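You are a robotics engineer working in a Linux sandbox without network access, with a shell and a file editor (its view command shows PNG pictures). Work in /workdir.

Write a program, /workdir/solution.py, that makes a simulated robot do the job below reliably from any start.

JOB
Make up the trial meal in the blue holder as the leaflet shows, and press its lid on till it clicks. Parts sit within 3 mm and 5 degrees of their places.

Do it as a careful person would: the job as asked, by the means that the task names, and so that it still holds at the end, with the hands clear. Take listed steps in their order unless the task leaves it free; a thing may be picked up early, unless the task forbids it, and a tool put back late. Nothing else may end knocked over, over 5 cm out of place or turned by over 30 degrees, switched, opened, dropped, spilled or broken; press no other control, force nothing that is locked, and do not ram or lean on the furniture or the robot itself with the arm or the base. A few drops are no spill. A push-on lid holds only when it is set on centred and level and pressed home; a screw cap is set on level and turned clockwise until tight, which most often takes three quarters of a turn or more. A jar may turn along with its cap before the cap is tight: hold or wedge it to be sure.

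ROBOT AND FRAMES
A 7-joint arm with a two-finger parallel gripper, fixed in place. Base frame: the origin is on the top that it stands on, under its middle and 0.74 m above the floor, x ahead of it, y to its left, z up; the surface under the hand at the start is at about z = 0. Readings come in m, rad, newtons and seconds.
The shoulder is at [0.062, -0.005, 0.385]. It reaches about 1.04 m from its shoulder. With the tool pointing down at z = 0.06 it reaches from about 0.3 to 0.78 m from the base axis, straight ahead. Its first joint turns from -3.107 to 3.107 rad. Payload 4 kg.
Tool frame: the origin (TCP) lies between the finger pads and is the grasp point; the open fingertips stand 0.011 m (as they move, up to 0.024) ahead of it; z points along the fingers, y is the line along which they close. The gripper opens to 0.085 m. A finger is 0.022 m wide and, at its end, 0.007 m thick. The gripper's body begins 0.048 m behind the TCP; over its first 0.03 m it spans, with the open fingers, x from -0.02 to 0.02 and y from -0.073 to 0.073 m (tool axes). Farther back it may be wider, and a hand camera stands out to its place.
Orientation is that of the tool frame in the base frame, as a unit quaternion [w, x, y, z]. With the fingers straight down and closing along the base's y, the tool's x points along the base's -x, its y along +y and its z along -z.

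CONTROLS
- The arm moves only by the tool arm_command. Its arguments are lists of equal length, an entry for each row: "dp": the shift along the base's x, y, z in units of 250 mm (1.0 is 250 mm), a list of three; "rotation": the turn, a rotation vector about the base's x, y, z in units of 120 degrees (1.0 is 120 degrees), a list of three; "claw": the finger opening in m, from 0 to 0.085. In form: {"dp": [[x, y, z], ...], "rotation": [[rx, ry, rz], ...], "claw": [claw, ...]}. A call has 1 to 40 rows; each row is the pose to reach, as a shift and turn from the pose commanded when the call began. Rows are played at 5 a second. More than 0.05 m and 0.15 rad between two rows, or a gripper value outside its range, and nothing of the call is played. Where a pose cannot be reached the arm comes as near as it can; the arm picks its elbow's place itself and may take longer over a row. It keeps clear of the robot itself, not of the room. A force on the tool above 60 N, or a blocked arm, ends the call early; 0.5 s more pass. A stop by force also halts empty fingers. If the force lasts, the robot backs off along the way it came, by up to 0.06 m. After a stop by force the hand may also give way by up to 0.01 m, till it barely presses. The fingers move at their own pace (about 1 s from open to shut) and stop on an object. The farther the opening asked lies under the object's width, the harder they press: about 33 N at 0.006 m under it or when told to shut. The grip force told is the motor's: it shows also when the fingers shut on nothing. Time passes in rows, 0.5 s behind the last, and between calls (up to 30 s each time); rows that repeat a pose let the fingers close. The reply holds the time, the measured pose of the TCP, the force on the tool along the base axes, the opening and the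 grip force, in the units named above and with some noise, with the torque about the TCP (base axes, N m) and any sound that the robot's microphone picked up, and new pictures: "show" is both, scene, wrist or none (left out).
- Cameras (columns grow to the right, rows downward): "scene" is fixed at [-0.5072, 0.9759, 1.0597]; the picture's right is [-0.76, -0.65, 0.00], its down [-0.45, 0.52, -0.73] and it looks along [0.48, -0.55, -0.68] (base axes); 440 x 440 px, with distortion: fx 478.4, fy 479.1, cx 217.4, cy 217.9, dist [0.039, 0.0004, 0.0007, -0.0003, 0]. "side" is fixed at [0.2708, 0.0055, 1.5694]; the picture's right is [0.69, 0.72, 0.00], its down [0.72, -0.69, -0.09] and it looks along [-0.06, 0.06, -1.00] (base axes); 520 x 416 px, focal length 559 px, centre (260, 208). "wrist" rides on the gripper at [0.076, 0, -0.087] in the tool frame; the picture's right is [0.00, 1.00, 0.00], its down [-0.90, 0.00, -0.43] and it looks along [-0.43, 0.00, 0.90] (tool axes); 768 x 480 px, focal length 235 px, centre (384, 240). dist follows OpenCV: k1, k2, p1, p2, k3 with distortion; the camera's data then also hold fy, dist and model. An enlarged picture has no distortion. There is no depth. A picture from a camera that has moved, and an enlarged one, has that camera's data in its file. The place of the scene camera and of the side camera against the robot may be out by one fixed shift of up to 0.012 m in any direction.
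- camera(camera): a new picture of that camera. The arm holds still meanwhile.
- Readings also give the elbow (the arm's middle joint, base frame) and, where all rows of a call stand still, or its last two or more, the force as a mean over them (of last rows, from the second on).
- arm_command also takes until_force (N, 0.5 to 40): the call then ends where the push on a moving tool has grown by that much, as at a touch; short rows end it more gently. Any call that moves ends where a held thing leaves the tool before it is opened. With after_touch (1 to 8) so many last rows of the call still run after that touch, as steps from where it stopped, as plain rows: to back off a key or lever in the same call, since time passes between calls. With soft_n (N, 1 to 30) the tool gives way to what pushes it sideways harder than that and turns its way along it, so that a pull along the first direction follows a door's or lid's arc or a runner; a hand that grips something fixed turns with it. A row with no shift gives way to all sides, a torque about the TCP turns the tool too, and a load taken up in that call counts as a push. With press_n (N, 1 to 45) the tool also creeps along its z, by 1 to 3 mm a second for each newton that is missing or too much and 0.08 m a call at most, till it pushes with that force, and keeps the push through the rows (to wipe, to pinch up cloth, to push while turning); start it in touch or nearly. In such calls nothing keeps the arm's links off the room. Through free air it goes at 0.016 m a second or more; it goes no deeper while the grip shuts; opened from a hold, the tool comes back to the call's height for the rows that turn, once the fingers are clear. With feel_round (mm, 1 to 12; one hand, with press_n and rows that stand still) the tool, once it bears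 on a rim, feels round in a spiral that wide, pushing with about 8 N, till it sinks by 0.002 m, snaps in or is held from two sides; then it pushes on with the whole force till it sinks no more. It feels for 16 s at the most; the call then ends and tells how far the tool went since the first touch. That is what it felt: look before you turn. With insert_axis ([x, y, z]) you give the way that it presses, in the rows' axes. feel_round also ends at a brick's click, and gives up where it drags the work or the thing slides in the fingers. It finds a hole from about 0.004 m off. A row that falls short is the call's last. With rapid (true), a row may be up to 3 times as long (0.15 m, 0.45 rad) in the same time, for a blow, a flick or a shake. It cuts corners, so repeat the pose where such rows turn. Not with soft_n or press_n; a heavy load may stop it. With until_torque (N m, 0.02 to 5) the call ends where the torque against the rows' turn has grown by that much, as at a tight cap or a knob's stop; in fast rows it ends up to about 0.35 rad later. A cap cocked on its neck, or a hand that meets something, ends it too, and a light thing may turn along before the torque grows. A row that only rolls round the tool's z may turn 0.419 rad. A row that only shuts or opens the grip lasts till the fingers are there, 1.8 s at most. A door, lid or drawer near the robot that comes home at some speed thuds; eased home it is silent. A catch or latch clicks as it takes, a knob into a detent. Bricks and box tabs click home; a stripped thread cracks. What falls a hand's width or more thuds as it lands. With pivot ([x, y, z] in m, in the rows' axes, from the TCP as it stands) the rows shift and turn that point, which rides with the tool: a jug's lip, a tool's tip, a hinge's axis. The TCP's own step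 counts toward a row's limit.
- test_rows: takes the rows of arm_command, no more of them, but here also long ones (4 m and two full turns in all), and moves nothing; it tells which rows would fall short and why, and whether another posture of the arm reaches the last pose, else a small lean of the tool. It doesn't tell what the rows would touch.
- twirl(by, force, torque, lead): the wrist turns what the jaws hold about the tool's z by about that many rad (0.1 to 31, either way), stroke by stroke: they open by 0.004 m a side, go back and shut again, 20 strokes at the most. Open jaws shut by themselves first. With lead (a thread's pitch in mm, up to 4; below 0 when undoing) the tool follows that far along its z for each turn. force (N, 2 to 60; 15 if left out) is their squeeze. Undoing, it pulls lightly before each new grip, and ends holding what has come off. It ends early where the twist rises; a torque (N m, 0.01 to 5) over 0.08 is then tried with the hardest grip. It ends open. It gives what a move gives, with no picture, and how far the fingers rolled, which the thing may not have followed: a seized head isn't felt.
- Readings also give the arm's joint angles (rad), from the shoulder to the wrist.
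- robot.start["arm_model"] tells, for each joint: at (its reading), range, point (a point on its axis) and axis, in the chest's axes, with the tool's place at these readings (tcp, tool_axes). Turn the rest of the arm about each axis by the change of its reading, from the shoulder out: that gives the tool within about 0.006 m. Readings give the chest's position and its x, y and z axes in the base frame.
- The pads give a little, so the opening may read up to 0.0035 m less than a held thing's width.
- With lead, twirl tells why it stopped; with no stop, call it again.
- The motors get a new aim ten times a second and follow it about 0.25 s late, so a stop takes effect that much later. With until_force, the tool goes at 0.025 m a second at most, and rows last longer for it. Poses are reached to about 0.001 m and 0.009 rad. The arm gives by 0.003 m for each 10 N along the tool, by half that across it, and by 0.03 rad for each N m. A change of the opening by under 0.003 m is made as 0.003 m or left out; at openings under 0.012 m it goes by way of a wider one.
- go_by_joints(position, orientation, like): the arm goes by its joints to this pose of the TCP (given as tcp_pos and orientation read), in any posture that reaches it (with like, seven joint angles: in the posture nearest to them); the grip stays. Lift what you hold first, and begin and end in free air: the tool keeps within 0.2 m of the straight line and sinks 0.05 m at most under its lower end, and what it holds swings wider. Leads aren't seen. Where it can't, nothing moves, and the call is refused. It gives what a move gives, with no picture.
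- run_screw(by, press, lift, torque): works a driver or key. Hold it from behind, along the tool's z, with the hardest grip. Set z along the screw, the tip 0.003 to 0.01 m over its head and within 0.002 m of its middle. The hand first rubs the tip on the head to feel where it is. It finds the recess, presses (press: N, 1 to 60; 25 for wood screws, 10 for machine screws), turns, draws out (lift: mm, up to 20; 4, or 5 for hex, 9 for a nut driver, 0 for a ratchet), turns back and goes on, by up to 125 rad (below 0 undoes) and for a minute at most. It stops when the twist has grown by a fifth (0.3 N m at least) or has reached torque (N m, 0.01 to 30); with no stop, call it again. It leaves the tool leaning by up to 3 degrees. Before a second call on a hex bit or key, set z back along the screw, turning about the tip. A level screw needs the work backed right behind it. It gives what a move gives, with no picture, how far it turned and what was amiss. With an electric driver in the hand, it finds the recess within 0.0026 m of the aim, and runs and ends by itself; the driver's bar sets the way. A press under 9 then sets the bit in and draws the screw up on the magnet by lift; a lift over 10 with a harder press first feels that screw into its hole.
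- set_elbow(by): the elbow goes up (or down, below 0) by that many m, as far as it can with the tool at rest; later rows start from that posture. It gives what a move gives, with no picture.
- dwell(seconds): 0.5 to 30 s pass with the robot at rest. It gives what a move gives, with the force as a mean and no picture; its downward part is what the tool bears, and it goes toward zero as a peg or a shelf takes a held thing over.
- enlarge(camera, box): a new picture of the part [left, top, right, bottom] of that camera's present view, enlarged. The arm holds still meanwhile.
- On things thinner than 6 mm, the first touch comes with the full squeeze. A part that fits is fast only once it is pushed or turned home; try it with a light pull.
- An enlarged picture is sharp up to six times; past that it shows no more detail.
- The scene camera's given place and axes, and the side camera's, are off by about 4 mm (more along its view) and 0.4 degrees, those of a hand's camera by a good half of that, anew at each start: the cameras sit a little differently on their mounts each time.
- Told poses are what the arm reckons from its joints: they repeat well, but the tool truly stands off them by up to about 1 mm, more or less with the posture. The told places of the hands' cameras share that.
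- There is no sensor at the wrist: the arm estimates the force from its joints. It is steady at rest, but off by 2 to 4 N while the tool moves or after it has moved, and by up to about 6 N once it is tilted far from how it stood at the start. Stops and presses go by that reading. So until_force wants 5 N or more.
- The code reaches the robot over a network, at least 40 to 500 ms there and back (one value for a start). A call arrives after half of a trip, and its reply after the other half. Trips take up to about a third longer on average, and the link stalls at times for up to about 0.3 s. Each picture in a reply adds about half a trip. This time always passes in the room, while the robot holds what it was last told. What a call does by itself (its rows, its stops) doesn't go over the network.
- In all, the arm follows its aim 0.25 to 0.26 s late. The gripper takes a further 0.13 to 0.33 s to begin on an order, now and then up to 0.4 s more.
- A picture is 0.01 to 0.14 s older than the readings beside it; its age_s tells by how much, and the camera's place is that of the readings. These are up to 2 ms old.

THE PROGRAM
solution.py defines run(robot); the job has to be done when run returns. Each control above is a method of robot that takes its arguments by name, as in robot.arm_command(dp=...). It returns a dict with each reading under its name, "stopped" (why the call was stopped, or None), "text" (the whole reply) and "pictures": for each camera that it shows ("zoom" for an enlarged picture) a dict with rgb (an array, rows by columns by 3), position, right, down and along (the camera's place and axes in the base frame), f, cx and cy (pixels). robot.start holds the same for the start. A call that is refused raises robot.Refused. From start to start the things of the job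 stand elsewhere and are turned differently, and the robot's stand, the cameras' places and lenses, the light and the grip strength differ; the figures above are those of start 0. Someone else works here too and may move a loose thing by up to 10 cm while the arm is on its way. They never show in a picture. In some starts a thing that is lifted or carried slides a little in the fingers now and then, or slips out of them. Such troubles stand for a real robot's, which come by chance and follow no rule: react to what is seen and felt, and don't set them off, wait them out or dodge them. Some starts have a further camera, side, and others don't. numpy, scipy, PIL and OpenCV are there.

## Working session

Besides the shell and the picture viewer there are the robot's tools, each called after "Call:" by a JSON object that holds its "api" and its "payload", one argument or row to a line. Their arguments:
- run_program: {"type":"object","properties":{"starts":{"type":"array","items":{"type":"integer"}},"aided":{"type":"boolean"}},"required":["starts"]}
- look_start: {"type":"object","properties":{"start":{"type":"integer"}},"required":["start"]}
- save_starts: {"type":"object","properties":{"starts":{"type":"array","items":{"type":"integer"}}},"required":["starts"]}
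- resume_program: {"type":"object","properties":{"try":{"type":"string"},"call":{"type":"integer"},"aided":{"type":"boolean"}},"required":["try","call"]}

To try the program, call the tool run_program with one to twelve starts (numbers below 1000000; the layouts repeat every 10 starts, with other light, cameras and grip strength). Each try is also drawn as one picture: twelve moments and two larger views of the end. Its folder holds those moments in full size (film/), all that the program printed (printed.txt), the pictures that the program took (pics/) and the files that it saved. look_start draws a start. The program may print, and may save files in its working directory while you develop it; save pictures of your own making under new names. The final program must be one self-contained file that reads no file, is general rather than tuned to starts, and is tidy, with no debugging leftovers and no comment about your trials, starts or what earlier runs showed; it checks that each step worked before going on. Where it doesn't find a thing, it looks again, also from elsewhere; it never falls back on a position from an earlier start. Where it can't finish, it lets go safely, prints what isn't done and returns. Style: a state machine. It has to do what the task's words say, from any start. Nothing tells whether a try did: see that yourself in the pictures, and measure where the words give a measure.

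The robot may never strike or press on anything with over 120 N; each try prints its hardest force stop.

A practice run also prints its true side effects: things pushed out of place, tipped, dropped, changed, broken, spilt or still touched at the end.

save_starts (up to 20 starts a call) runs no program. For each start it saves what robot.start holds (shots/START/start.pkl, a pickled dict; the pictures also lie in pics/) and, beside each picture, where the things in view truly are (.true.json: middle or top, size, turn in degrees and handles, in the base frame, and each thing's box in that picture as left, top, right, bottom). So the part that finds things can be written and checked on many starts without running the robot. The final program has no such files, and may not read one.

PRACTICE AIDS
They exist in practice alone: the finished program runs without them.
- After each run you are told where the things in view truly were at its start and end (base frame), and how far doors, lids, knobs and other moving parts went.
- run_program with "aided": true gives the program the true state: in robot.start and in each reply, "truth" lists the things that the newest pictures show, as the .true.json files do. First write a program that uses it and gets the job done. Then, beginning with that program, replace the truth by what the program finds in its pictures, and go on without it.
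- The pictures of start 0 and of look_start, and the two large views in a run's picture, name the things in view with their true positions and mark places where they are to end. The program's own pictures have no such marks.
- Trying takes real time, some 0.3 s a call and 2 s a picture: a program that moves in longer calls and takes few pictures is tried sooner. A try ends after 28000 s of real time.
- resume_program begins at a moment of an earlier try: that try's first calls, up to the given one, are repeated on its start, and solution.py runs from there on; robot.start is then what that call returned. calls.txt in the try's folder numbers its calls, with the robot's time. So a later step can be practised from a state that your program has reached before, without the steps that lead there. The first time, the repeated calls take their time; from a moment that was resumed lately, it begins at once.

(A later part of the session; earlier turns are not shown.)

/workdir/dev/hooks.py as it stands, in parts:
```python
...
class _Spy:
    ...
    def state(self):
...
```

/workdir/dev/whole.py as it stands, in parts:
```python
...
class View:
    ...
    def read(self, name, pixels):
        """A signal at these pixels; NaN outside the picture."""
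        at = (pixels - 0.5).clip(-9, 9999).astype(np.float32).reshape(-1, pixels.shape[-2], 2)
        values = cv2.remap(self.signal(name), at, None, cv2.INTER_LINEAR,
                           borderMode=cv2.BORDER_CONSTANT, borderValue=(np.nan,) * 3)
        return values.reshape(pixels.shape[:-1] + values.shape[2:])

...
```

```bash
cd /workdir; cat src/7_job.py; cat dev/hooks.py
```

```text
# ------------------------------------------------------------------------------------ the job

CARRY_HEIGHT = 0.058    # of the underside of what is carried
HOVER_HEIGHT = 0.07     # of the empty fingertips between things
TOLERANCE = 0.003
PUSH_BEYOND, RETAKE_BEYOND = 0.0017, 0.0026     # errors from which a piece is put right
SWEEP = ((60, -15), (25, -15), (-10, -15), (-45, -15), (-80, -15), (-120, -8),
         (-85, 3), (-35, 3), (15, 3), (50, 3), (80, -3))    # bearings and leans, in degrees
TRAY_GRIPS = [(0.003, 0.003, 0.009, side * np.pi / 2) for side in (1, -1)]      # a divider
LID_GRIPS = [(0.007, 0, 0.0125, 0), (-0.007, 0, 0.0125, np.pi)]                 # the handle
MOST_TROUBLES, MOST_SEARCHES, MOST_TRIES = 20, 4, 5


class Job:
    """A state machine: each state is a method that returns the next one, or None at the end."""

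    def __init__(self, robot):
        self.robot, self.arm, self.camera = robot, Arm(robot), Camera(robot.start)
        self.scene = Scene()
        self.seated = self.closed = False
        self.piece = self.slot = self.spot = self.load = self.origin = self.overview = None
        self.searches, self.tries = 0, Counter()

    # ---- moving and looking

    def way_to(self, goal):
        arm = self.arm
        if arm.at[2] > 0.17 and abs(arm.reading["joint angles"][2]) > 0.6:
            arm.straighten()
        return route(arm.pose, goal, self.balls(), self.scene.solids())

    def balls(self):
        balls = hand_balls(max(self.arm.reading["gripper_width"], self.arm.claw))
        return balls if self.load is None else np.r_[balls, self.load.balls()]

    def move(self, goal, exact=False):
        rows = self.way_to(goal)
        if rows is None:
            raise Trouble("there is no free way for the hand")
        self.arm.follow(rows, exact)

    def descend(self, goal):
        """Go straight down to a pose, feeling for anything in the way."""
        if self.arm.touch(goal):
            raise Trouble("the fingers met something on their way down")

    def let_go(self, width):
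        self.arm.grip(width)
        self.load = None
        self.arm.rise(max(0.012, HOVER_HEIGHT + tip(width) - self.arm.at[2]))

    def enlarged(self, box):
        reply = self.robot.enlarge(camera="wrist", box=[int(edge) for edge in box])
        return View(reply["pictures"]["zoom"], self.camera)

    def picture(self, points):
        """An enlarged picture of the hand camera that holds these points."""
        pixels = camera_pixels(self.arm.pose, points)
        return self.enlarged([*pixels.min(0).clip(0, CAMERA_SIZE - 24),
                              *pixels.max(0).clip(24, CAMERA_SIZE)])

    def look(self, points, eye):
        """Bring the camera as near to eye as it gets with the points in sight; take a picture."""
        for pose in itertools.islice(self.scene.viewpoints(points, eye, self.arm.pose, self.balls()), 5):
            rows = self.way_to(pose)
            if rows is not None:
                self.arm.follow(rows)
                return self.picture(points)
        raise Trouble("there is no place to look from")

    def sweep(self):
        """Pictures of the whole table from high above it."""
        views = []
        for bearing, lean in np.radians(SWEEP):
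            eye = put((0.45, 0, 0.62), [SHOULDER[0], 0, 0, bearing])
            self.move(poses_with(CAMERA_AT, eye, [bearing], [lean])[0])
            views.append(self.enlarged([172, 0, 596, FINGER_ROW]))
        return views

    def refresh(self, views, centre, half):
        """Bring the list of loose food up to date round a place; returns what shows there."""
        scene = self.scene
        plan = Plan(views, np.r_[centre[:2], 0.024, 0], (half + 0.035,) * 2, 0.0015)
        seen = [piece for piece in find_pieces(plan, close=True)
                if apart(piece.foot, centre) < half and not (self.seated and scene.in_holder(piece))]
        scene.loose = seen + [piece for piece in scene.loose if apart(piece.foot, centre) > half - 0.01
                              and all(apart(piece.foot, other.foot) > 0.02 for other in seen)]
        return seen

    def slide(self, view, stages, freedoms, usable, rough=0.0005):
        """How far the load has slid in the fingers (along x, along z, about y), as far as it shows."""
        def shape(values):
            return view.tcp + self.load.slid(*values * scale).points() @ view.tool_axes.T

        scale = np.array([1, 1, 10])[:freedoms]
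        values, fit = fit_body([view], shape, np.zeros(freedoms), stages, rough, usable=usable,
                               prior=lambda values: values / 0.002)
        return values * scale * (fit > 0.4)

    # ---- states: getting to know the table

    def begin(self):
        """Find the holder and the leaflet behind it."""
        scene = self.scene
        self.arm.rise(0.42 - self.arm.at[2])
        views = self.sweep()
        self.camera.white = white_of(views)
        plan = Plan(views, np.array([0.25, 0, 0.018, 0]), (0.55, 0.7), 0.003)
        holder = find_slab(plan, plan.map("blue") > 0.06, HOLDER)
        if holder is None:
            raise Trouble("the holder is not in sight")
        holder[3] += np.pi * (local(SHOULDER, holder)[1] > 0)
        scene.leaflet = find_leaflet(views, holder)
        if scene.leaflet is None:
            raise Trouble("the leaflet is not in sight")
        close = self.calibrate(holder)
        self.take_stock(views, close=False)
        self.refresh(close, scene.holder[:3], 0.1)
        return self.decide

    def calibrate(self, holder):
        """Find the holder exactly, and with it how the camera sits on the hand."""
        bearing, distance = polar(np.r_[holder, 0])[:2]
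        views = []
        for roll in (1.5, -1.5, 0.0):
            self.move(unpolar([bearing, max(distance, 0.24), 0.2, roll, 0]))
            views.append(self.picture(put(HOLDER * [1.15, 1.2, 1], holder)))
        self.arm.grip(0.0)
        fingers = self.enlarged([320, 220, 448, 300])
        self.arm.grip(OPEN)
        holder, fit = fit_holder(views, fingers, holder)
        if fit < 0.5:
            self.camera.error = np.zeros(6)
            raise Trouble("the holder does not show clearly")
        self.scene.holder = holder
        return views

    def take_stock(self, views, close):
        scene = self.scene
        scene.table, plan = (Plan(views, raised(scene.holder, height), WORK_AREA, 0.0025, scene.blinds())
                             for height in (0.005, 0.024))
        scene.mats, scene.lid = find_mats(scene.table), find_lid(scene.table)
        scene.loose = [piece for piece in find_pieces(plan, close)
                       if not (self.seated and scene.in_holder(piece))]
        if not self.seated:
            scene.tray = find_slab(plan, plan.map("dark") > 0.72, TRAY)
        return self.inspect if self.seated else self.decide

    def survey(self):
        """Look over the whole table again."""
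        return self.take_stock(self.sweep(), close=False)

    def search(self):
        """Look over the table from close by, patch by patch."""
        views = []
        for column, u in enumerate(np.linspace(-0.54, 0.54, 7)):
            for v in np.array([-0.36, -0.18, 0, 0.18, 0.36])[::1 - column % 2 * 2]:
                centre = put((u, v, 0.012), self.scene.holder)
                with suppress(Trouble):
                    if apart(centre, SHOULDER) > 0.12:
                        views.append(self.look(around(centre, 0.11), centre + UP * 0.28))
        return self.take_stock(views, close=True) if views else self.survey

    def seek(self, name):
        """The state that looks for a missing thing, by turns from afar and from close by."""
        self.searches += 1
        print(f"looking for the {name}")
        if self.searches > MOST_SEARCHES:
            return self.finish
        return self.survey if self.searches % 2 else self.search

    def decide(self):
        """Choose the next step, in the leaflet's order."""
        scene = self.scene
        self.piece = self.slot = None
        if not self.seated:
            self.piece = next(filter(scene.in_holder, scene.loose), None)
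            return self.fetch_food if self.piece else self.fetch_tray
        for food in RECIPE:
            for number, (self.slot, self.piece) in enumerate(scene.filling(food)):
                step = self.put_right(number) if self.piece else self.choose_piece(food)
                if step:
                    self.tries[food, number] += 1
                    return step
        self.piece = self.slot = None
        return self.fetch_lid

    def choose_piece(self, food):
        """Pieces that are awkward to reach go first, while the tray leaves the hand most room."""
        stock = [piece for piece in self.scene.loose if piece.food is food]
        if not stock:
            return self.seek(food.name)
        self.piece = max(stock, key=lambda piece: 100 * min(piece.score, DOUBTFUL)
                         + abs(apart(piece.foot, SHOULDER) - 0.45))
        return self.fetch_food

    def put_right(self, number):
        """The state that mends the place of the chosen piece in the tray, if one is called for."""
        scene, piece = self.scene, self.piece
        error = apart(piece.foot, self.slot)
        if error < PUSH_BEYOND or self.tries[piece.food, number] > MOST_TRIES:
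            return None
        if scene.lies_flat(piece) and scene.push(piece, self.slot):
            return self.nudge
        if error > RETAKE_BEYOND and (not scene.lies_flat(piece) or scene.grasp(piece, self.slot, self.arm.pose)):
            return self.fetch_food
        return None

    # ---- states: the tray

    def take_flat(self, body, place, grips, width, goals):
        """Take the tray or the lid, lift it and note what the hand holds."""
        arm = self.arm
        grasp = self.scene.grasp_flat(body, place, grips, width, goals)
        if grasp is None:
            raise Trouble("there is no room for the fingers")
        arm.grip(width + 0.024)
        self.move(raised(grasp, HOVER_HEIGHT - 0.012), exact=True)
        self.descend(grasp)
        if abs(arm.grip(0.0)[0] - width) > 0.003:
            raise Trouble("the fingers did not shut on it")
        self.load, self.origin, self.searches = Load.taken(body, place, arm.pose), place, 0

    def lower_flat(self, goal, height, stages, rough):
        """Lower the tray or the lid onto its goal; returns by how much it stopped above it."""
        arm = self.arm

        def beside_hand(view, points):
            return camera_pixels(arm.pose, points)[:, 1] < FINGER_ROW + 60

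        self.move(raised(self.load.pose_for(goal), height), exact=True)
        view = self.picture(arm.at + self.load.points() * 1.1 @ arm.axes.T)
        slide = self.slide(view, stages, 3, beside_hand, rough)
        if (np.abs(slide) > (0.0015, 0.003, 0.02)).any():
            self.load = self.load.slid(*slide)
            self.move(raised(self.load.pose_for(goal), height), exact=True)
        home = self.load.pose_for(goal)
        arm.follow(arm.line(raised(home, 0.022)), exact=True)
        arm.touch(raised(home, -0.005))
        return arm.tcp[2] - home[2]

    def fetch_tray(self):
        scene = self.scene
        if scene.tray is None:
            return self.seek("tray")
        view = self.look(put(TRAY * [1.2, 1.3, 1], scene.tray), scene.tray[:3] + UP * 0.27)
        tray, fit = fit_flat([view], TRAY, scene.tray, "dark", (0.015, 0.006, 0.002))
        if fit < 0.7:
            return self.seek("tray")
        scene.tray = tray_way_round([view], tray)
        self.take_flat(TRAY, scene.tray, TRAY_GRIPS, 0.004, [raised(scene.holder, HOLDER_FLOOR)])
        scene.tray = None
        self.arm.rise(0.05)
        return self.seat_tray

    def seat_tray(self):
        goal = raised(self.scene.holder, HOLDER_FLOOR)
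        for _ in range(3):
            if self.lower_flat(goal, 0.04, [("dark", 0.008), ("colour", 0.003)], 0.0005) < 0.005:
                self.let_go(0.02)
                self.scene.tray, self.seated = goal, True
                return self.inspect
            self.arm.rise(0.03)
        raise Trouble("the tray does not go into the holder")

    def inspect(self):
        """Look at the tray in the holder and at what lies in it."""
        scene = self.scene
        view = self.look(put(TRAY * [1.2, 1.3, 1], scene.tray), scene.tray[:3] + UP * 0.27)
        tray, fit = fit_flat([view], TRAY, scene.tray, "dark", (0.005, 0.002))
        if fit < 0.5 or apart(tray, scene.holder) > 0.004:
            self.seated = bool(scene.inside)
            raise Trouble("the tray does not sit in the holder")
        known, scene.inside = scene.inside, []
        for piece in find_contents([view], tray):
            food = next((other.food for other in known if apart(other.foot, piece.foot) < 0.008
                         and other.food.signal == piece.food.signal), piece.food)
            stages = [(food.signal.replace("grain", "light"), 0.005), ("colour", 0.0025)]
            scene.inside.append(fit_piece([view], food, piece.foot, tray[2] + TRAY_FLOOR, stages))
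        scene.tray, self.overview = tray, view
        return self.decide

    # ---- states: the food

    def plan_grasp(self):
        """Choose where the piece is to be let go, and how to take it for that."""
        scene, piece = self.scene, self.piece
        if self.slot is None or np.any(piece.tilt):
            self.spot = scene.free_spot(piece.food.radius, piece)
        else:
            self.spot, _ = scene.landing(piece, self.slot)
        grasp = scene.grasp(piece, self.spot, self.arm.pose)
        if grasp is None:
            raise Trouble(f"there is no room for the fingers at a {piece.food.name}")
        return grasp

    def measure(self, views):
        """Fit the chosen piece to two views; returns whether they show it, as what it should be."""
        piece, food = self.piece, self.piece.food
        found = fit_piece(views, food, piece.foot)
        if found.score < 0.4:
            return False
        level = min(GROUND_LEVELS, key=lambda z: abs(z - found.foot[2]))
        if np.hypot(*found.tilt) < 0.2 and abs(level - found.foot[2]) < 0.003:
            found = fit_piece(views, food, found.foot, level)
        piece.foot, piece.tilt = found.foot, found.tilt
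        return True

    def fetch_food(self):
        """Look at the chosen piece from two places, and take it."""
        arm, scene, piece, food = self.arm, self.scene, self.piece, self.piece.food
        first, known = self.overview, piece in scene.inside and scene.lies_flat(piece)
        if piece in scene.loose:
            first = self.look(around(piece.middle, 0.045), piece.foot + UP * 0.2)
            seen = [other for other in self.refresh([first], piece.foot, 0.06) if other.food is food]
            if not seen:
                return self.seek(food.name) if piece.score > DOUBTFUL and self.seated else self.decide
            piece = self.piece = min(seen, key=lambda other: apart(other.foot, piece.foot))
            piece.foot = fit_piece([first], food, piece.foot, 0.005).foot
        grasp, arm.claw = self.plan_grasp()
        for _ in range(3):
            hover = raised(grasp, max(0.04, HOVER_HEIGHT + tip(arm.claw) - grasp[2]))
            self.move(hover)
            if not known and not self.measure([first, self.picture(around(piece.middle, food.radius + 0.012))]):
                raise Trouble(f"a {food.name} does not show clearly")
            grasp, arm.claw = self.plan_grasp()
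            if np.abs(wrap(grasp[3:] - hover[3:])).max() < 0.3:
                break
        self.move(raised(grasp, food.height + 0.005 if piece in scene.loose else 0.035), exact=True)
        self.descend(grasp)
        if not arm.hold(food.width, food.squeeze):
            raise Trouble(f"the fingers did not shut on a {food.name}")
        for pieces in (scene.loose, scene.inside):
            pieces[:] = [other for other in pieces if other is not piece]
        self.load = Load.taken(body_of(food, 0 * UP, piece.tilt), np.r_[piece.foot, 0], arm.pose)
        self.load.foot[1] = self.searches = 0
        arm.rise(max(0.02, CARRY_HEIGHT - piece.foot[2]))
        return self.put_aside if self.slot is None or np.any(piece.tilt) else self.place_food

    def carry_food(self, spot):
        """Bring the piece over a spot; returns the pose at which to let it go, and its cost."""
        release, cost = self.scene.release(self.piece, self.load, spot)
        if not np.isfinite(cost):
            raise Trouble("there is no room to let go")
        foot = release[:3] + hand_axes(release) @ self.load.foot
        self.move(raised(release, max(0.012, CARRY_HEIGHT - foot[2])), exact=True)
        return release

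    def place_food(self):
        """Put the piece into the tray, unless it sits so badly in the fingers that it is taken anew."""
        arm, scene, food = self.arm, self.scene, self.piece.food
        if not scene.has_room(Piece(food, self.spot), self.spot, 0.005):
            raise Trouble("its place in the tray is taken")
        release = self.carry_food(self.spot)
        middle = arm.at + arm.axes @ self.load.foot + UP * food.height / 2
        slide = self.slide(self.picture(around(middle, food.radius + 0.016)), stages_for(food), 1,
                           lambda view, points: np.abs((points - view.tcp) @ view.tool_axes[:, 1])
                           < 0.75 * food.radius)[0]
        if abs(slide) > 0.0022:
            return self.put_aside
        self.load = self.load.slid(slide / 2)
        release[:3] -= hand_axes(release)[:, 0] * slide / 2
        arm.touch(release)
        self.let_go(2 * food.radius + LET_GO)
        scene.inside.append(Piece(food, self.spot))
        return self.inspect

    def put_aside(self):
        """Set down on the table whatever the hand holds."""
        arm, scene, piece = self.arm, self.scene, self.piece
        if piece is None:
            home = self.load.pose_for(self.origin)
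            self.move(raised(home, 0.05))
            arm.touch(raised(home, -0.005))
            self.let_go(0.045)
            return self.survey
        spot = scene.free_spot(piece.food.radius)
        arm.touch(self.carry_food(spot))
        self.let_go(2 * piece.food.radius + 0.012)
        scene.loose.append(Piece(piece.food, spot))
        return self.inspect if self.seated else self.decide

    def nudge(self):
        """Push the chosen piece to its slot."""
        arm = self.arm
        first, last, width = self.scene.push(self.piece, self.slot)
        arm.grip(width)
        self.move(raised(first, HOVER_HEIGHT + tip(width) - first[2]))
        arm.follow(arm.line(raised(first, 0.03)), exact=True)
        self.descend(first)
        arm.touch(last, step=0.003)
        self.piece.foot = self.slot
        arm.follow(arm.line(last + (first - last) * 0.0015 / apart(first, last)))
        self.let_go(width)
        return self.inspect

    # ---- states: the lid

    def fetch_lid(self):
        scene = self.scene
        if not all(scene.lies_flat(piece) for piece in scene.inside):
            return self.finish
        if scene.lid is None:
            return self.seek("lid")
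        points = put(LID_RIM * [1.2, 1.3, 1], scene.lid)
        views = [self.look(points, put((u, 0, 0.27), scene.lid)) for u in (0.06, -0.06)]
        lid, fit = fit_flat(views, LID_RIM, scene.lid, "line", (0.012, 0.006), 0.0008)
        if fit < 0.5:
            return self.seek("lid")
        scene.lid = lid
        goals = [raised(scene.tray, LID_SEAT) + [0, 0, 0, yaw] for yaw in (0, np.pi)]
        self.take_flat(LID_RIM, lid, LID_GRIPS, 0.022, goals)
        scene.lid = None
        self.arm.rise(0.06)
        return self.press_lid

    def press_lid(self):
        arm, scene = self.arm, self.scene
        goals = [raised(scene.tray, LID_SEAT) + [0, 0, 0, yaw] for yaw in (0, np.pi)]
        goal = min(goals, key=lambda goal: strain(self.load.pose_for(goal))
                   + 9 * ~reachable(self.load.pose_for(goal)))
        for force in (20, 25, 30):
            if self.lower_flat(goal, 0.045, [("line", 0.008), ("line", 0.005)], 0.0008) < 0.006:
                arm.touch(raised(arm.pose, -0.015), force, 0.002)
                if arm.clicked:
                    self.let_go(0.045)
                    scene.lid = goal
                    return self.check_lid
            arm.rise(0.03)
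        raise Trouble("the lid does not click")

    def check_lid(self):
        scene = self.scene
        view = self.look(put(LID_RIM * [1.2, 1.3, 1], scene.lid), scene.lid[:3] + UP * 0.25)
        lid, fit = fit_flat([view], LID_RIM, scene.lid, "line", (0.006, 0.004), 0.0008)
        self.closed = True
        return self.finish

    # ---- states: trouble, and the end

    def recover(self):
        """Get the hand clear and empty, and look at the table anew."""
        arm = self.arm
        if self.load is not None and arm.holds:
            arm.play(arm.line(raised(arm.pose, 0.02)))
            return self.put_aside
        self.load = None
        if arm.reading["grip_force"] > 1:
            arm.grip(min(arm.reading["gripper_width"] + 0.006, OPEN))
        arm.play(arm.line(raised(arm.pose, max(0.01, 0.12 - arm.at[2]))))
        return self.begin if self.scene.holder is None else self.survey

    def finish(self):
        """Let go of anything held, and tell what is not done."""
        arm = self.arm
        if self.load is not None and arm.holds:
            with suppress(Trouble):
                arm.touch(raised(arm.pose, 0.015 - arm.at[2]))
            arm.grip(min(arm.reading["gripper_width"] + 0.01, OPEN))
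        arm.play(arm.line(raised(arm.pose, max(0.0, 0.16 - arm.at[2]))))
        undone = ["the tray is not in the holder"] * (not self.seated)
        for food in RECIPE * self.seated:
            for slot, piece in self.scene.filling(food):
                if piece is None:
                    undone.append(f"a {food.name} is missing")
                elif apart(piece.foot, slot) > TOLERANCE:
                    undone.append(f"a {food.name} lies {1000 * apart(piece.foot, slot):.1f} mm off its place")
        undone += ["the lid is not on"] * (not self.closed)
        print("Not done: " + "; ".join(undone) if undone else "The meal is made up and its lid is on.")


def run(robot):
    job = Job(robot)
    state, troubles = job.begin, 0
    while state is not None:
        try:
            state = state()
        except (Trouble, robot.Refused) as trouble:
            print(f"{state.__name__}: {trouble}")
            if state == job.finish:
                return
            troubles += 1
            state = job.recover if troubles < MOST_TROUBLES else job.finish


# ======================= development hooks (not part of the final program) =======================
import pickle as _pk, sys as _sys, traceback as _tb, json as _json, os as _os, time as _time
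np.set_printoptions(precision=4, suppress=True, linewidth=250)
_LOG = open('log.txt', 'w', buffering=1)
_S = dict(n=0, state='', t=0.0, job=None, truth=None)
def log(*a): print(f"{_S['t']:6.1f}", *a, file=_LOG)
class _Spy:
    def __init__(s, r): s.r = r; s.start = r.start; s.Refused = r.Refused; s.calls = 0
    def __getattr__(s, name):
        f = getattr(s.r, name)
        def call(**kw):
            s.calls += 1
            try: o = f(**kw)
            except s.Refused as e:
                log('REFUSED', name, e); raise
            _S['t'] = o.get('time_s', _S['t'])
            if 'truth' in o: _S['truth'] = o['truth']
            if name in ('arm_command', 'go_by_joints'):
                extra = {k: v for k, v in kw.items() if k not in ('dp', 'rotation', 'claw', 'like', 'position', 'orientation')}
                log(f'  #{s.calls}', name[:3], len(kw.get('dp', [])), extra or '', o['tcp_pos'], 'w', o['gripper_width'], o['grip_force'], 'F', o['wrist_force'], 'q', np.round(o['joint angles'], 2).tolist(), (o['stopped'] or '')[:70], o.get('heard', ''), 'REACH' if 'out of reach' in o['text'] else '')
            for cam, p in o.get('pictures', {}).items():
                j = _S['job']; c = j.scene; n = f"p{s.calls:04d}_{_S['state']}"
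                cv2.imwrite(n + '.png', p['rgb'][..., ::-1], [cv2.IMWRITE_PNG_COMPRESSION, 1])
                _pk.dump(dict(pic={k: v for k, v in p.items() if k != 'rgb'}, truth=o.get('truth'), shift=j.camera.shift, error=j.camera.error.copy(), white=j.camera.white, pose=j.arm.pose, width=j.arm.reading['gripper_width'],
                              food=j.piece.food.name if j.piece else None, foot=j.piece.foot.copy() if j.piece else None, slot=j.slot, spot=j.spot, load=None if j.load is None else (j.load.foot.copy(), j.load.yaw, j.load.lean),
                              holder=c.holder, tray=c.tray, lid=c.lid, leaflet=c.leaflet, t=_S['t']), open(n + '.pkl', 'wb'))
                log(f'  #{s.calls} PIC', n)
            return o
        return call
def _near(name, p):
    T = [t for t in (_S['truth'] or []) if name in t['name']]
    if not T or p is None: return ''
    t = min(T, key=lambda t: apart(t['centre'], p))
    return f"err {np.round((np.array(p[:2]) - t['centre'][:2]) * 1000, 1)} z {t['foot_top_z'][0]} tilt {t['tilt']} yaw {t['yaw']}"
def _uv(p, slot, c): return np.round(((p - slot) @ turn(c.tray[3]))[:2] * 1000, 1).tolist()
def _wrap(name):
    f = getattr(Job, name)
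    def state(self):
        c = self.scene
        _S['state'], _S['job'] = name, self; log('STATE', name, (self.piece.food.name, self.piece.foot) if self.piece else ''); c0 = _time.process_time()
        try: return f(self)
        except Trouble as e:
            log('TROUBLE', name, e); raise
        finally:
            if name in ('begin', 'survey', 'search'):
                log(' holder', c.holder, 'err', self.camera.error, 'leaflet', c.leaflet, 'tray', c.tray, 'lid', c.lid, 'mats', [(m.centre, np.round(m.half, 3)) for m in c.mats])
                for p in c.loose: log('   ', p.food.name, p.foot, round(float(p.score), 3), _near(p.food.name, p.foot))
            if name == 'inspect' and self.seated:
                log(' tray', np.round(local(c.tray[:3], c.holder)[:2] * 1000, 1), round(np.degrees(wrap(c.tray[3] - c.holder[3])), 1), _near('tray', c.tray))
                log(' inside', len(c.inside), ' '.join(f"{fd.name[0]}{k}{_uv(p.foot, s, c)}{'' if p.score > 0.6 else '?%.2f' % p.score}" for fd in RECIPE for k, (s, p) in enumerate(c.filling(fd)) if p))
            if name == 'fetch_food' and self.piece:
                log(' piece', self.piece.foot, np.round(self.piece.tilt, 2), _near(self.piece.food.name, self.piece.foot), 'k', round(self.arm.stiffness), 'lean', round(np.degrees(self.arm.pose[4])), 'foot', self.load and self.load.foot)
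            if _time.process_time() - c0 > 3: log(' cpu', round(_time.process_time() - c0, 1))
    state.__name__ = name
    setattr(Job, name, state)
for _n in 'begin survey search fetch_tray seat_tray inspect fetch_food place_food put_aside nudge fetch_lid press_lid check_lid recover finish'.split():
    if hasattr(Job, _n): _wrap(_n)
def _tap(cls, name, show):
    f = getattr(cls, name)
    def g(*a, **k):
        r = f(*a, **k); log('  ', name, show(r, *a)); return r
    setattr(cls, name, g)
_tap(Job, 'slide', lambda r, *a: np.round(r * 1000, 1))
_tap(Job, 'lower_flat', lambda r, *a: round(r * 1000, 1))
_tap(Job, 'carry_food', lambda r, j, spot: f"off {_uv(spot, j.slot, j.scene) if j.slot is not None else spot} drop {1000 * ((r[:3] + hand_axes(r) @ j.load.foot)[2] - spot[2]):.1f} hd {np.degrees(wrap(r[3] - j.scene.holder[3])):.0f} lean {np.degrees(r[4]):.0f}")
_run = run
def run(robot):
    try: _run(_Spy(robot))
    except Exception:
        log(_tb.format_exc()); print(_tb.format_exc()[-900:])
```

```bash
cd /workdir; cat dev/fake.py dev/build.sh dev/lib.py; ls; ls runs* tries* 2>/dev/null | head -50
```

```text
"""Logic test with a kinematic robot and true perception."""
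from lib import *
import whole as W
LEAF={}
for d in glob.glob('/workdir/runs/01[45]_start3?'):
    LEAF[int(d[-1])]=list(metas(d+'/p*.pkl'))[-1]['leaflet']
MATS=pickle.load(open('/workdir/dev/mats.pkl','rb')) if os.path.exists('/workdir/dev/mats.pkl') else {}
class Fake:
    class Refused(Exception): pass
    def __init__(s,L,seed):
        s.rng=np.random.default_rng(seed); s.start=pickle.load(open(f'/workdir/shots/{L}/start.pkl','rb')); s.L=L
        s.p=np.array(s.start['tcp_pos']); s.R=rotation_of(s.start); s.w=0.085; s.held=None; s.rows=0; s.calls=0
        s.pieces=[]
        T=list({(t['name'],tuple(t['centre'])):t for m in list(metas(glob.glob(f'/workdir/runs/01[45]_start3{L}')[0]+'/p*.pkl'))[:11] for t in m['truth']}.values())
        for t in T:
            f=next((f for f in RECIPE if f.name in t['name']),None)
            if f and all(apart(t['centre'],q.foot)>0.01 for q in s.pieces): s.pieces.append(Piece(f,np.r_[t['centre'][:2],t['centre'][2]-f.height/2]))
            if 'tray' in t['name']: s.tray=np.r_[t['centre'][:2],0,np.radians(t['yaw'])]
            if 'lid' in t['name']: s.lid=np.r_[t['centre'][:2],0,np.radians(t['yaw'])]
    def reading(s,**k):
        f=10 if s.held is not None else 0
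        return dict(tcp_pos=list(s.p),orientation=list(np.roll(Rotation.from_matrix(s.R).as_quat(),1)),gripper_width=s.w,grip_force=f,stopped=None,text='',heard='snap',**{'joint angles':[0]*7},**k)
    def arm_command(s,dp,rotation,claw,**o):
        dp=np.array(dp)*0.25; R=Rotation.from_rotvec(np.array(rotation)*np.radians(120)); s.rows+=len(dp); s.calls+=1
        assert np.linalg.norm(np.diff(np.r_[[[0,0,0]],dp],axis=0),axis=1).max()<0.05
        RR=Rotation.concatenate([Rotation.identity(),R]); assert (RR[1:]*RR[:-1].inv()).magnitude().max()<0.15
        s.p=s.p+dp[-1]; s.R=R[-1].as_matrix()@s.R; c=claw[-1]; j=s.job
        if s.held is None and c<s.w-1e-4 and s.p[2]<0.08:
            st=s.state
            if st=='fetch_tray' and c==0: s.held='tray'; s.w=0.004
            elif st=='fetch_lid' and c==0: s.held='lid'; s.w=0.022
            elif st=='fetch_food' and c<2*j.piece.food.radius:
                s.held=min(s.pieces,key=lambda q:apart(q.foot,j.piece.foot)); s.off=(s.held.foot-s.p)@s.R; s.w=c+0.003
            else: s.w=c
        elif s.held is not None and c>s.w:
            if isinstance(s.held,Piece):
                f=s.p+s.R@s.off; lv=0.012 if j.seated and j.scene.in_holder(Piece(None,f)) else 0
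                s.drops.append((s.held.food.name[0],round((f[2]-lv)*1000),round(np.degrees(j.arm.pose[4]))))
                s.held.foot=np.r_[f[:2]+s.rng.normal(0,s.noise,2),lv]
            s.held=None; s.w=c
        elif s.held is None: s.w=c
        r=s.reading()
        if s.state=='nudge' and o and abs(dp[-1][2])<1e-4:
            q=min(s.pieces,key=lambda q:apart(q.foot,j.piece.foot)); n=dp[-1]/np.linalg.norm(dp[-1]); q.foot=q.foot+dp[-1]-0.002*n
        if o and s.state in('seat_tray','press_lid'): s.p[2]+=0.004; r=s.reading(); r['stopped']='force'
        return r
def go(L,seed,noise=0.0006):
    r=Fake(L,seed); r.noise=noise; r.drops=[]; j=r.job=Job(r); sc=j.scene; h=holder_of(L)
    copy=lambda q:Piece(q.food,q.foot+np.r_[r.rng.normal(0,0.0003,2),0])
    j.enlarged=lambda box:None; j.slide=lambda v,st,n,*a:np.zeros(n)
    class P: 
        cell=0.0025; u,v=np.arange(-.64,.64,cell),np.arange(-.48,.48,cell); points=put(np.stack(np.broadcast_arrays(u,v[:,None],0.0),-1),h)
    W.plain_table=lambda p:np.ones(p.points.shape[:2],bool); W.tray_way_round=lambda v,p:p
    W.fit_flat=lambda v,b,p,*a:(p,1.0)
    W.find_contents=lambda v,t:[copy(q) for q in r.pieces if sc.in_holder(q)]
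    W.fit_piece=lambda v,f,foot,*a:copy(min(r.pieces,key=lambda q:apart(q.foot,foot)))
    def stock(*a,**k):
        sc.loose=[copy(q) for q in r.pieces if not(j.seated and sc.in_holder(q))]; sc.table=P; sc.lid=r.lid; sc.mats=MATS.get(L,[])
        if not j.seated: sc.tray=r.tray
        return j.inspect if j.seated else j.decide
    j.take_stock=stock
    j.refresh=lambda v,c,half:[p for p in sc.loose if apart(p.foot,c)<half]
    def begin():
        j.arm.rise(0.42-j.arm.at[2]); j.sweep(); sc.holder=h; sc.leaflet=LEAF[L]; return stock()
    state=begin; seq=[]; t0=time.time(); n=0
    while state is not None and n<4:
        r.state=state.__name__; seq.append(r.state)
        try: state=state()
        except Trouble as e: print('  TROUBLE',r.state,e,j.piece and (j.piece.food.name,j.piece.foot),j.arm.pose); state=j.recover; n+=1
    print(L,len(r.pieces),'rows',r.rows,'calls',r.calls,'nudges',seq.count('nudge'),'aside',seq.count('put_aside'),' '.join(f'{a}{b}/{c}' for a,b,c in r.drops),f'{time.time()-t0:.0f}s',flush=True)
    return j
if __name__=='__main__':
    for L in sys.argv[1:]: go(int(L),0)
#!/bin/bash
# dev build (with hooks, and optionally an experiment file) or final build
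cd /workdir
join() { for f in src/[0-9]*.py; do cat $f; [ $f != src/7_job.py ] && echo && echo; done | cat -s | awk 'NF==0{b++; next} {if(b){print ""; if($0 ~ /^(def |class |@|# ---)/ && prev !~ /^# ---/ || prev ~ /^    / && $0 ~ /^[A-Z#]/) print ""}; b=0; print; prev=$0}'; }
if [ "$1" = final ]; then join > solution.py; else
{ join; cat dev/hooks.py; [ -n "$1" ] && cat $1; } > solution.py; fi
python3 -m py_compile solution.py && wc -l solution.py
import sys,glob,pickle,json,time,re
sys.path.insert(0,'/workdir/dev')
src=''.join(open(f).read() for f in sorted(glob.glob('/workdir/src/[0-9]*.py')))
open('/workdir/dev/whole.py','w').write(src)
from whole import *
from mont import mont
from geo import L
np.set_printoptions(precision=3,suppress=True,linewidth=200)
def truth_of(s):
    T={}
    for f in glob.glob(f'/workdir/shots/{s%10}/pics/*.true.json'):
        for t in json.load(open(f))['things']: T[(t['name'],tuple(t['centre']))]=t
    return list(T.values())
HOLD={0:(.24,.2,-90),2:(.24,.2,-90),3:(.24,.2,-90),4:(.24,.15,-90),8:(.24,.15,-90),1:(.3111,-.0283,-135),7:(.3111,-.0283,-135),5:(.3818,.0424,-135),6:(.3818,.0424,-135),9:(.3818,.0424,-135)}
def holder_of(s): h=HOLD[s%10]; return np.array([h[0],h[1],0,np.radians(h[2])])
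class Cam:
    def __init__(s,shift=0,e=None): s.shift=shift; s.error=np.zeros(6) if e is None else e; s.white=np.ones(3,np.float32)
def gray(m,lo,hi): return cv2.cvtColor((np.nan_to_num((m-lo)/(hi-lo)).clip(0,1)*255).astype(np.uint8),cv2.COLOR_GRAY2BGR)
def draw(v,body,sig=None,reach=0.003,usable=None,gamma=0.8):
    im=np.ascontiguousarray((255*(np.nan_to_num(v.rgb)/255)**gamma)[...,::-1].astype(np.uint8))
    h=cv2.convexHull((v.pixels(body)*8-4).astype(np.int32)); cv2.polylines(im,[h],True,(0,255,255),1,cv2.LINE_AA,3)
    if sig:
        for p in Outline(v,body,sig,reach,usable).found: cv2.circle(im,tuple((p*8-4).astype(int)),12,(255,0,255),-1,cv2.LINE_AA,3)
    return im
import os
CAL2=pickle.load(open('/workdir/dev/cal2.pkl','rb')) if os.path.exists('/workdir/dev/cal2.pkl') else {}
def loadp(f,error=None):
    if error is None: error=CAL2.get(os.path.dirname(f))
    d=pickle.load(open(f,'rb')); p=dict(d['pic']); p['rgb']=cv2.imread(f[:-4]+'.png')[...,::-1]
    c=Cam(d['shift'],d['error'] if error is None else error); c.white=d['white']; d['view']=View(p,c); d['file']=f; return d
def metas(pattern):
    for f in sorted(glob.glob(pattern)):
        d=pickle.load(open(f,'rb')); d['file']=f; yield d
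def near(T,name,p):
    T=[t for t in T if name in t['name']]
    return min(T,key=lambda t:apart(t['centre'],p)) if T else None
FOODS={f.name:f for f in RECIPE}
__pycache__
dev
pics
runs
shots
solution.py
src
src_v1
start0
v
runs:
002_start3
003_start0
004_start3
005_start4
006_start3
007_start3
008_start3
009_start2
010_start20
010_start21
010_start22
010_start23
010_start24
010_start25
010_start26
010_start27
010_start28
010_start29
011_start8
012_start8
013_start30
014_start30
014_start31
015_start32
015_start33
015_start34
015_start35
015_start36
015_start37
015_start38
015_start39
```

```bash
cd /workdir; python3 - <<'E'
import re
s=open('dev/fake.py').read()
s=s.replace("while state is not None and n<4:","while state is not None and n<4 and len(seq)<int(os.environ.get('N',150)):")
s=s.replace("        try: state=state()\n","        if os.environ.get('V'): print(r.state, j.piece and (j.piece.food.name,j.piece.foot),j.slot,j.spot,flush=True)\n        try: state=state()\n")
open('dev/fake.py','w').write(s)
E
(V=1 N=25 timeout 200 python3 dev/fake.py 3 > v/f3.txt 2>&1 &) ; V=1 N=90 timeout 300 python3 dev/fake.py 0 > v/f0.txt 2>&1; cat v/f3.txt; tail -n 45 v/f0.txt
```

```text
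begin None None None
decide None None None
fetch_food ('pea portion', array([0.236, 0.238, 0.008])) None None
put_aside ('pea portion', array([0.236, 0.238, 0.008])) None [0.24 0.22 0.  ]
decide ('pea portion', array([0.236, 0.238, 0.008])) None [0.24 0.22 0.  ]
fetch_food ('pea portion', array([0.24, 0.22, 0.  ])) None [0.24 0.22 0.  ]
put_aside ('pea portion', array([0.24, 0.22, 0.  ])) None [0.24 0.22 0.  ]
decide ('pea portion', array([0.24, 0.22, 0.  ])) None [0.24 0.22 0.  ]
fetch_food ('pea portion', array([0.24, 0.22, 0.  ])) None [0.24 0.22 0.  ]
put_aside ('pea portion', array([0.242, 0.22 , 0.   ])) None [0.24 0.22 0.  ]
decide ('pea portion', array([0.242, 0.22 , 0.   ])) None [0.24 0.22 0.  ]
fetch_food ('pea portion', array([0.24, 0.22, 0.  ])) None [0.24 0.22 0.  ]
put_aside ('pea portion', array([0.24 , 0.219, 0.   ])) None [0.24 0.22 0.  ]
decide ('pea portion', array([0.24 , 0.219, 0.   ])) None [0.24 0.22 0.  ]
fetch_food ('pea portion', array([0.24, 0.22, 0.  ])) None [0.24 0.22 0.  ]
put_aside ('pea portion', array([0.239, 0.219, 0.   ])) None [0.24 0.22 0.  ]
decide ('pea portion', array([0.239, 0.219, 0.   ])) None [0.24 0.22 0.  ]
fetch_food ('pea portion', array([0.24, 0.22, 0.  ])) None [0.24 0.22 0.  ]
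put_aside ('pea portion', array([0.241, 0.221, 0.   ])) None [0.24 0.22 0.  ]
decide ('pea portion', array([0.241, 0.221, 0.   ])) None [0.24 0.22 0.  ]
fetch_food ('pea portion', array([0.24, 0.22, 0.  ])) None [0.24 0.22 0.  ]
put_aside ('pea portion', array([0.241, 0.219, 0.   ])) None [0.24 0.22 0.  ]
decide ('pea portion', array([0.241, 0.219, 0.   ])) None [0.24 0.22 0.  ]
fetch_food ('pea portion', array([0.24, 0.22, 0.  ])) None [0.24 0.22 0.  ]
put_aside ('pea portion', array([0.239, 0.22 , 0.   ])) None [0.24 0.22 0.  ]
3 14 rows 713 calls 92 nudges 0 aside 8 p1/0 p1/0 p1/0 p1/0 p1/0 p1/0 p1/0 p1/0 4s
  TROUBLE place_food its place in the tray is taken ('gravy pellet', array([0.371, 0.2  , 0.   ])) [0.371 0.2   0.092 0.524 0.   ]
recover ('gravy pellet', array([0.371, 0.2  , 0.   ])) [0.204 0.282 0.012] [0.204 0.282 0.012]
put_aside ('gravy pellet', array([0.371, 0.2  , 0.   ])) [0.204 0.282 0.012] [0.204 0.282 0.012]
inspect ('gravy pellet', array([0.371, 0.2  , 0.   ])) [0.204 0.282 0.012] [0.204 0.282 0.012]
decide ('gravy pellet', array([0.371, 0.2  , 0.   ])) [0.204 0.282 0.012] [0.204 0.282 0.012]
fetch_food ('gravy pellet', array([0.37, 0.2 , 0.  ])) [0.204 0.282 0.012] [0.204 0.282 0.012]
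place_food ('gravy pellet', array([0.369, 0.2  , 0.   ])) [0.204 0.282 0.012] [0.204 0.282 0.012]
inspect ('gravy pellet', array([0.369, 0.2  , 0.   ])) [0.204 0.282 0.012] [0.204 0.282 0.012]
decide ('gravy pellet', array([0.369, 0.2  , 0.   ])) [0.204 0.282 0.012] [0.204 0.282 0.012]
fetch_food ('gravy pellet', array([ 0.471, -0.136,  0.001])) [0.204 0.216 0.012] [0.204 0.282 0.012]
place_food ('gravy pellet', array([ 0.472, -0.136,  0.001])) [0.204 0.216 0.012] [0.204 0.216 0.012]
inspect ('gravy pellet', array([ 0.472, -0.136,  0.001])) [0.204 0.216 0.012] [0.204 0.216 0.012]
decide ('gravy pellet', array([ 0.472, -0.136,  0.001])) [0.204 0.216 0.012] [0.204 0.216 0.012]
fetch_food ('rice portion', array([ 0.057, -0.2  ,  0.   ])) [0.213 0.169 0.012] [0.204 0.216 0.012]
place_food ('rice portion', array([ 0.057, -0.2  ,  0.   ])) [0.213 0.169 0.012] [0.213 0.169 0.012]
inspect ('rice portion', array([ 0.057, -0.2  ,  0.   ])) [0.213 0.169 0.012] [0.213 0.169 0.012]
decide ('rice portion', array([ 0.057, -0.2  ,  0.   ])) [0.213 0.169 0.012] [0.213 0.169 0.012]
fetch_food ('gravy pellet', array([0.202, 0.256, 0.012])) [0.204 0.249 0.012] [0.213 0.169 0.012]
  TROUBLE fetch_food there is no room for the fingers at a gravy pellet ('gravy pellet', array([0.202, 0.256, 0.012])) [ 0.186  0.221  0.191 -0.     0.   ]
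recover ('gravy pellet', array([0.202, 0.256, 0.012])) [0.204 0.249 0.012] [0.204 0.249 0.012]
survey ('gravy pellet', array([0.202, 0.256, 0.012])) [0.204 0.249 0.012] [0.204 0.249 0.012]
inspect ('gravy pellet', array([0.202, 0.256, 0.012])) [0.204 0.249 0.012] [0.204 0.249 0.012]
decide ('gravy pellet', array([0.202, 0.256, 0.012])) [0.204 0.249 0.012] [0.204 0.249 0.012]
fetch_food ('rice portion', array([ 0.342, -0.268,  0.008])) [0.267 0.169 0.012] [0.204 0.249 0.012]
place_food ('rice portion', array([ 0.341, -0.268,  0.008])) [0.267 0.169 0.012] [0.267 0.169 0.012]
inspect ('rice portion', array([ 0.341, -0.268,  0.008])) [0.267 0.169 0.012] [0.267 0.169 0.012]
decide ('rice portion', array([ 0.341, -0.268,  0.008])) [0.267 0.169 0.012] [0.267 0.169 0.012]
fetch_food ('pea portion', array([ 0.223, -0.198,  0.01 ])) [0.204 0.12  0.012] [0.267 0.169 0.012]
place_food ('pea portion', array([ 0.222, -0.198,  0.01 ])) [0.204 0.12  0.012] [0.221 0.12  0.012]
inspect ('pea portion', array([ 0.222, -0.198,  0.01 ])) [0.204 0.12  0.012] [0.221 0.12  0.012]
decide ('pea portion', array([ 0.222, -0.198,  0.01 ])) [0.204 0.12  0.012] [0.221 0.12  0.012]
nudge ('pea portion', array([0.221, 0.12 , 0.012])) [0.204 0.12  0.012] [0.221 0.12  0.012]
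inspect ('pea portion', array([0.204, 0.12 , 0.012])) [0.204 0.12  0.012] [0.221 0.12  0.012]
decide ('pea portion', array([0.204, 0.12 , 0.012])) [0.204 0.12  0.012] [0.221 0.12  0.012]
fetch_food ('pea portion', array([ 0.173, -0.313,  0.   ])) [0.276 0.12  0.012] [0.221 0.12  0.012]
place_food ('pea portion', array([ 0.173, -0.313,  0.   ])) [0.276 0.12  0.012] [0.256 0.12  0.012]
inspect ('pea portion', array([ 0.173, -0.313,  0.   ])) [0.276 0.12  0.012] [0.256 0.12  0.012]
decide ('pea portion', array([ 0.173, -0.313,  0.   ])) [0.276 0.12  0.012] [0.256 0.12  0.012]
nudge ('pea portion', array([0.257, 0.12 , 0.012])) [0.276 0.12  0.012] [0.256 0.12  0.012]
inspect ('pea portion', array([0.276, 0.12 , 0.012])) [0.276 0.12  0.012] [0.256 0.12  0.012]
decide ('pea portion', array([0.276, 0.12 , 0.012])) [0.276 0.12  0.012] [0.256 0.12  0.012]
fetch_food ('pea portion', array([ 0.455, -0.242,  0.   ])) [0.24  0.12  0.012] [0.256 0.12  0.012]
place_food ('pea portion', array([ 0.455, -0.242,  0.   ])) [0.24  0.12  0.012] [0.24  0.12  0.012]
inspect ('pea portion', array([ 0.455, -0.242,  0.   ])) [0.24  0.12  0.012] [0.24  0.12  0.012]
0 14 rows 2061 calls 256 nudges 4 aside 2 m3/0 m3/0 m3/0 m1/0 m3/0 m13/0 g1/0 g1/0 g1/0 g26/0 g9/8 r5/16 r3/4 p1/16 p0/16 p13/16 71s
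```

```bash
cd /workdir; sed -n 28,50p v/f0.txt; cat dev/p1.py
```

```text
decide ('meatball', array([0.278, 0.282, 0.012])) [0.278 0.282 0.012] [0.278 0.259 0.012]
fetch_food ('meatball', array([0.354, 0.442, 0.   ])) [0.278 0.216 0.012] [0.278 0.259 0.012]
place_food ('meatball', array([0.354, 0.442, 0.   ])) [0.278 0.216 0.012] [0.278 0.216 0.012]
inspect ('meatball', array([0.354, 0.442, 0.   ])) [0.278 0.216 0.012] [0.278 0.216 0.012]
decide ('meatball', array([0.354, 0.442, 0.   ])) [0.278 0.216 0.012] [0.278 0.216 0.012]
fetch_food ('meatball', array([0.011, 0.453, 0.   ])) [0.278 0.249 0.012] [0.278 0.216 0.012]
place_food ('meatball', array([0.011, 0.453, 0.   ])) [0.278 0.249 0.012] [0.278 0.249 0.012]
inspect ('meatball', array([0.011, 0.453, 0.   ])) [0.278 0.249 0.012] [0.278 0.249 0.012]
decide ('meatball', array([0.011, 0.453, 0.   ])) [0.278 0.249 0.012] [0.278 0.249 0.012]
fetch_food ('gravy pellet', array([ 0.313, -0.138,  0.011])) [0.204 0.282 0.012] [0.278 0.249 0.012]
place_food ('gravy pellet', array([ 0.313, -0.138,  0.011])) [0.204 0.282 0.012] [0.204 0.256 0.012]
inspect ('gravy pellet', array([ 0.313, -0.138,  0.011])) [0.204 0.282 0.012] [0.204 0.256 0.012]
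decide ('gravy pellet', array([ 0.313, -0.138,  0.011])) [0.204 0.282 0.012] [0.204 0.256 0.012]
fetch_food ('gravy pellet', array([ 0.43 , -0.189,  0.001])) [0.204 0.282 0.012] [0.204 0.256 0.012]
place_food ('gravy pellet', array([ 0.43 , -0.189,  0.001])) [0.204 0.282 0.012] [0.204 0.282 0.012]
  TROUBLE place_food its place in the tray is taken ('gravy pellet', array([ 0.43 , -0.189,  0.001])) [ 0.43  -0.189  0.092 -0.524  0.   ]
recover ('gravy pellet', array([ 0.43 , -0.189,  0.001])) [0.204 0.282 0.012] [0.204 0.282 0.012]
put_aside ('gravy pellet', array([ 0.43 , -0.189,  0.001])) [0.204 0.282 0.012] [0.204 0.282 0.012]
inspect ('gravy pellet', array([ 0.43 , -0.189,  0.001])) [0.204 0.282 0.012] [0.204 0.282 0.012]
decide ('gravy pellet', array([ 0.43 , -0.189,  0.001])) [0.204 0.282 0.012] [0.204 0.282 0.012]
fetch_food ('gravy pellet', array([0.37, 0.2 , 0.  ])) [0.204 0.282 0.012] [0.204 0.282 0.012]
place_food ('gravy pellet', array([0.371, 0.2  , 0.   ])) [0.204 0.282 0.012] [0.204 0.282 0.012]
  TROUBLE place_food its place in the tray is taken ('gravy pellet', array([0.371, 0.2  , 0.   ])) [0.371 0.2   0.092 0.524 0.   ]
from lib import *
# landing plans for each slot, all holder positions
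for s in (0,4,1,5):
    h=holder_of(s); sc=Scene(holder=h,tray=raised(h,HOLDER_FLOOR),leaflet=np.r_[put((0,0.233,0),h),h[3]])
    print('layout',s)
    for food in RECIPE:
        for k in range(len(food.slots)):
            slot=sc.filling(food)[k][0]; p=Piece(food,np.array([0.45,0.35,0])); t=time.time()
            spot,cost=sc.landing(p,slot); t1=time.time()
            g,w=sc.grasp(p,spot,np.array([.4,.2,.2,.5,0])); t2=time.time()
            load=Load.taken(food.body,np.r_[p.foot,0],g); pose,c=sc.release(p,load,spot)
            foot=pose[:3]+hand_axes(pose)@load.foot; tips=g[:3]+hand_axes(g)[:,2]*tip(2*food.radius)
            out=f' bite {1000*(food.height-tips[2]):.1f} lean {np.degrees(g[4]):3.0f} drop {1000*(foot[2]-spot[2]):4.1f} hd {np.degrees(wrap(pose[3]-h[3])):4.0f} c {c:.1f} q4 {posture(pose)[3]:.2f}'
            if spot is not slot:
                a,b,w=sc.push(Piece(food,spot),slot); out+=f' push w {w} lean {np.degrees(a[4]):.0f} z {1000*a[2]:.1f}'
            print(' ',food.name[:4],np.array(food.slots[k])*1000,'off',(local(spot,h)-local(slot,h))[:2]*1000,f'{cost:.1f}',out,f'{t1-t:.1f}s {t2-t1:.1f}s')
            sc.inside.append(Piece(food,slot))
```

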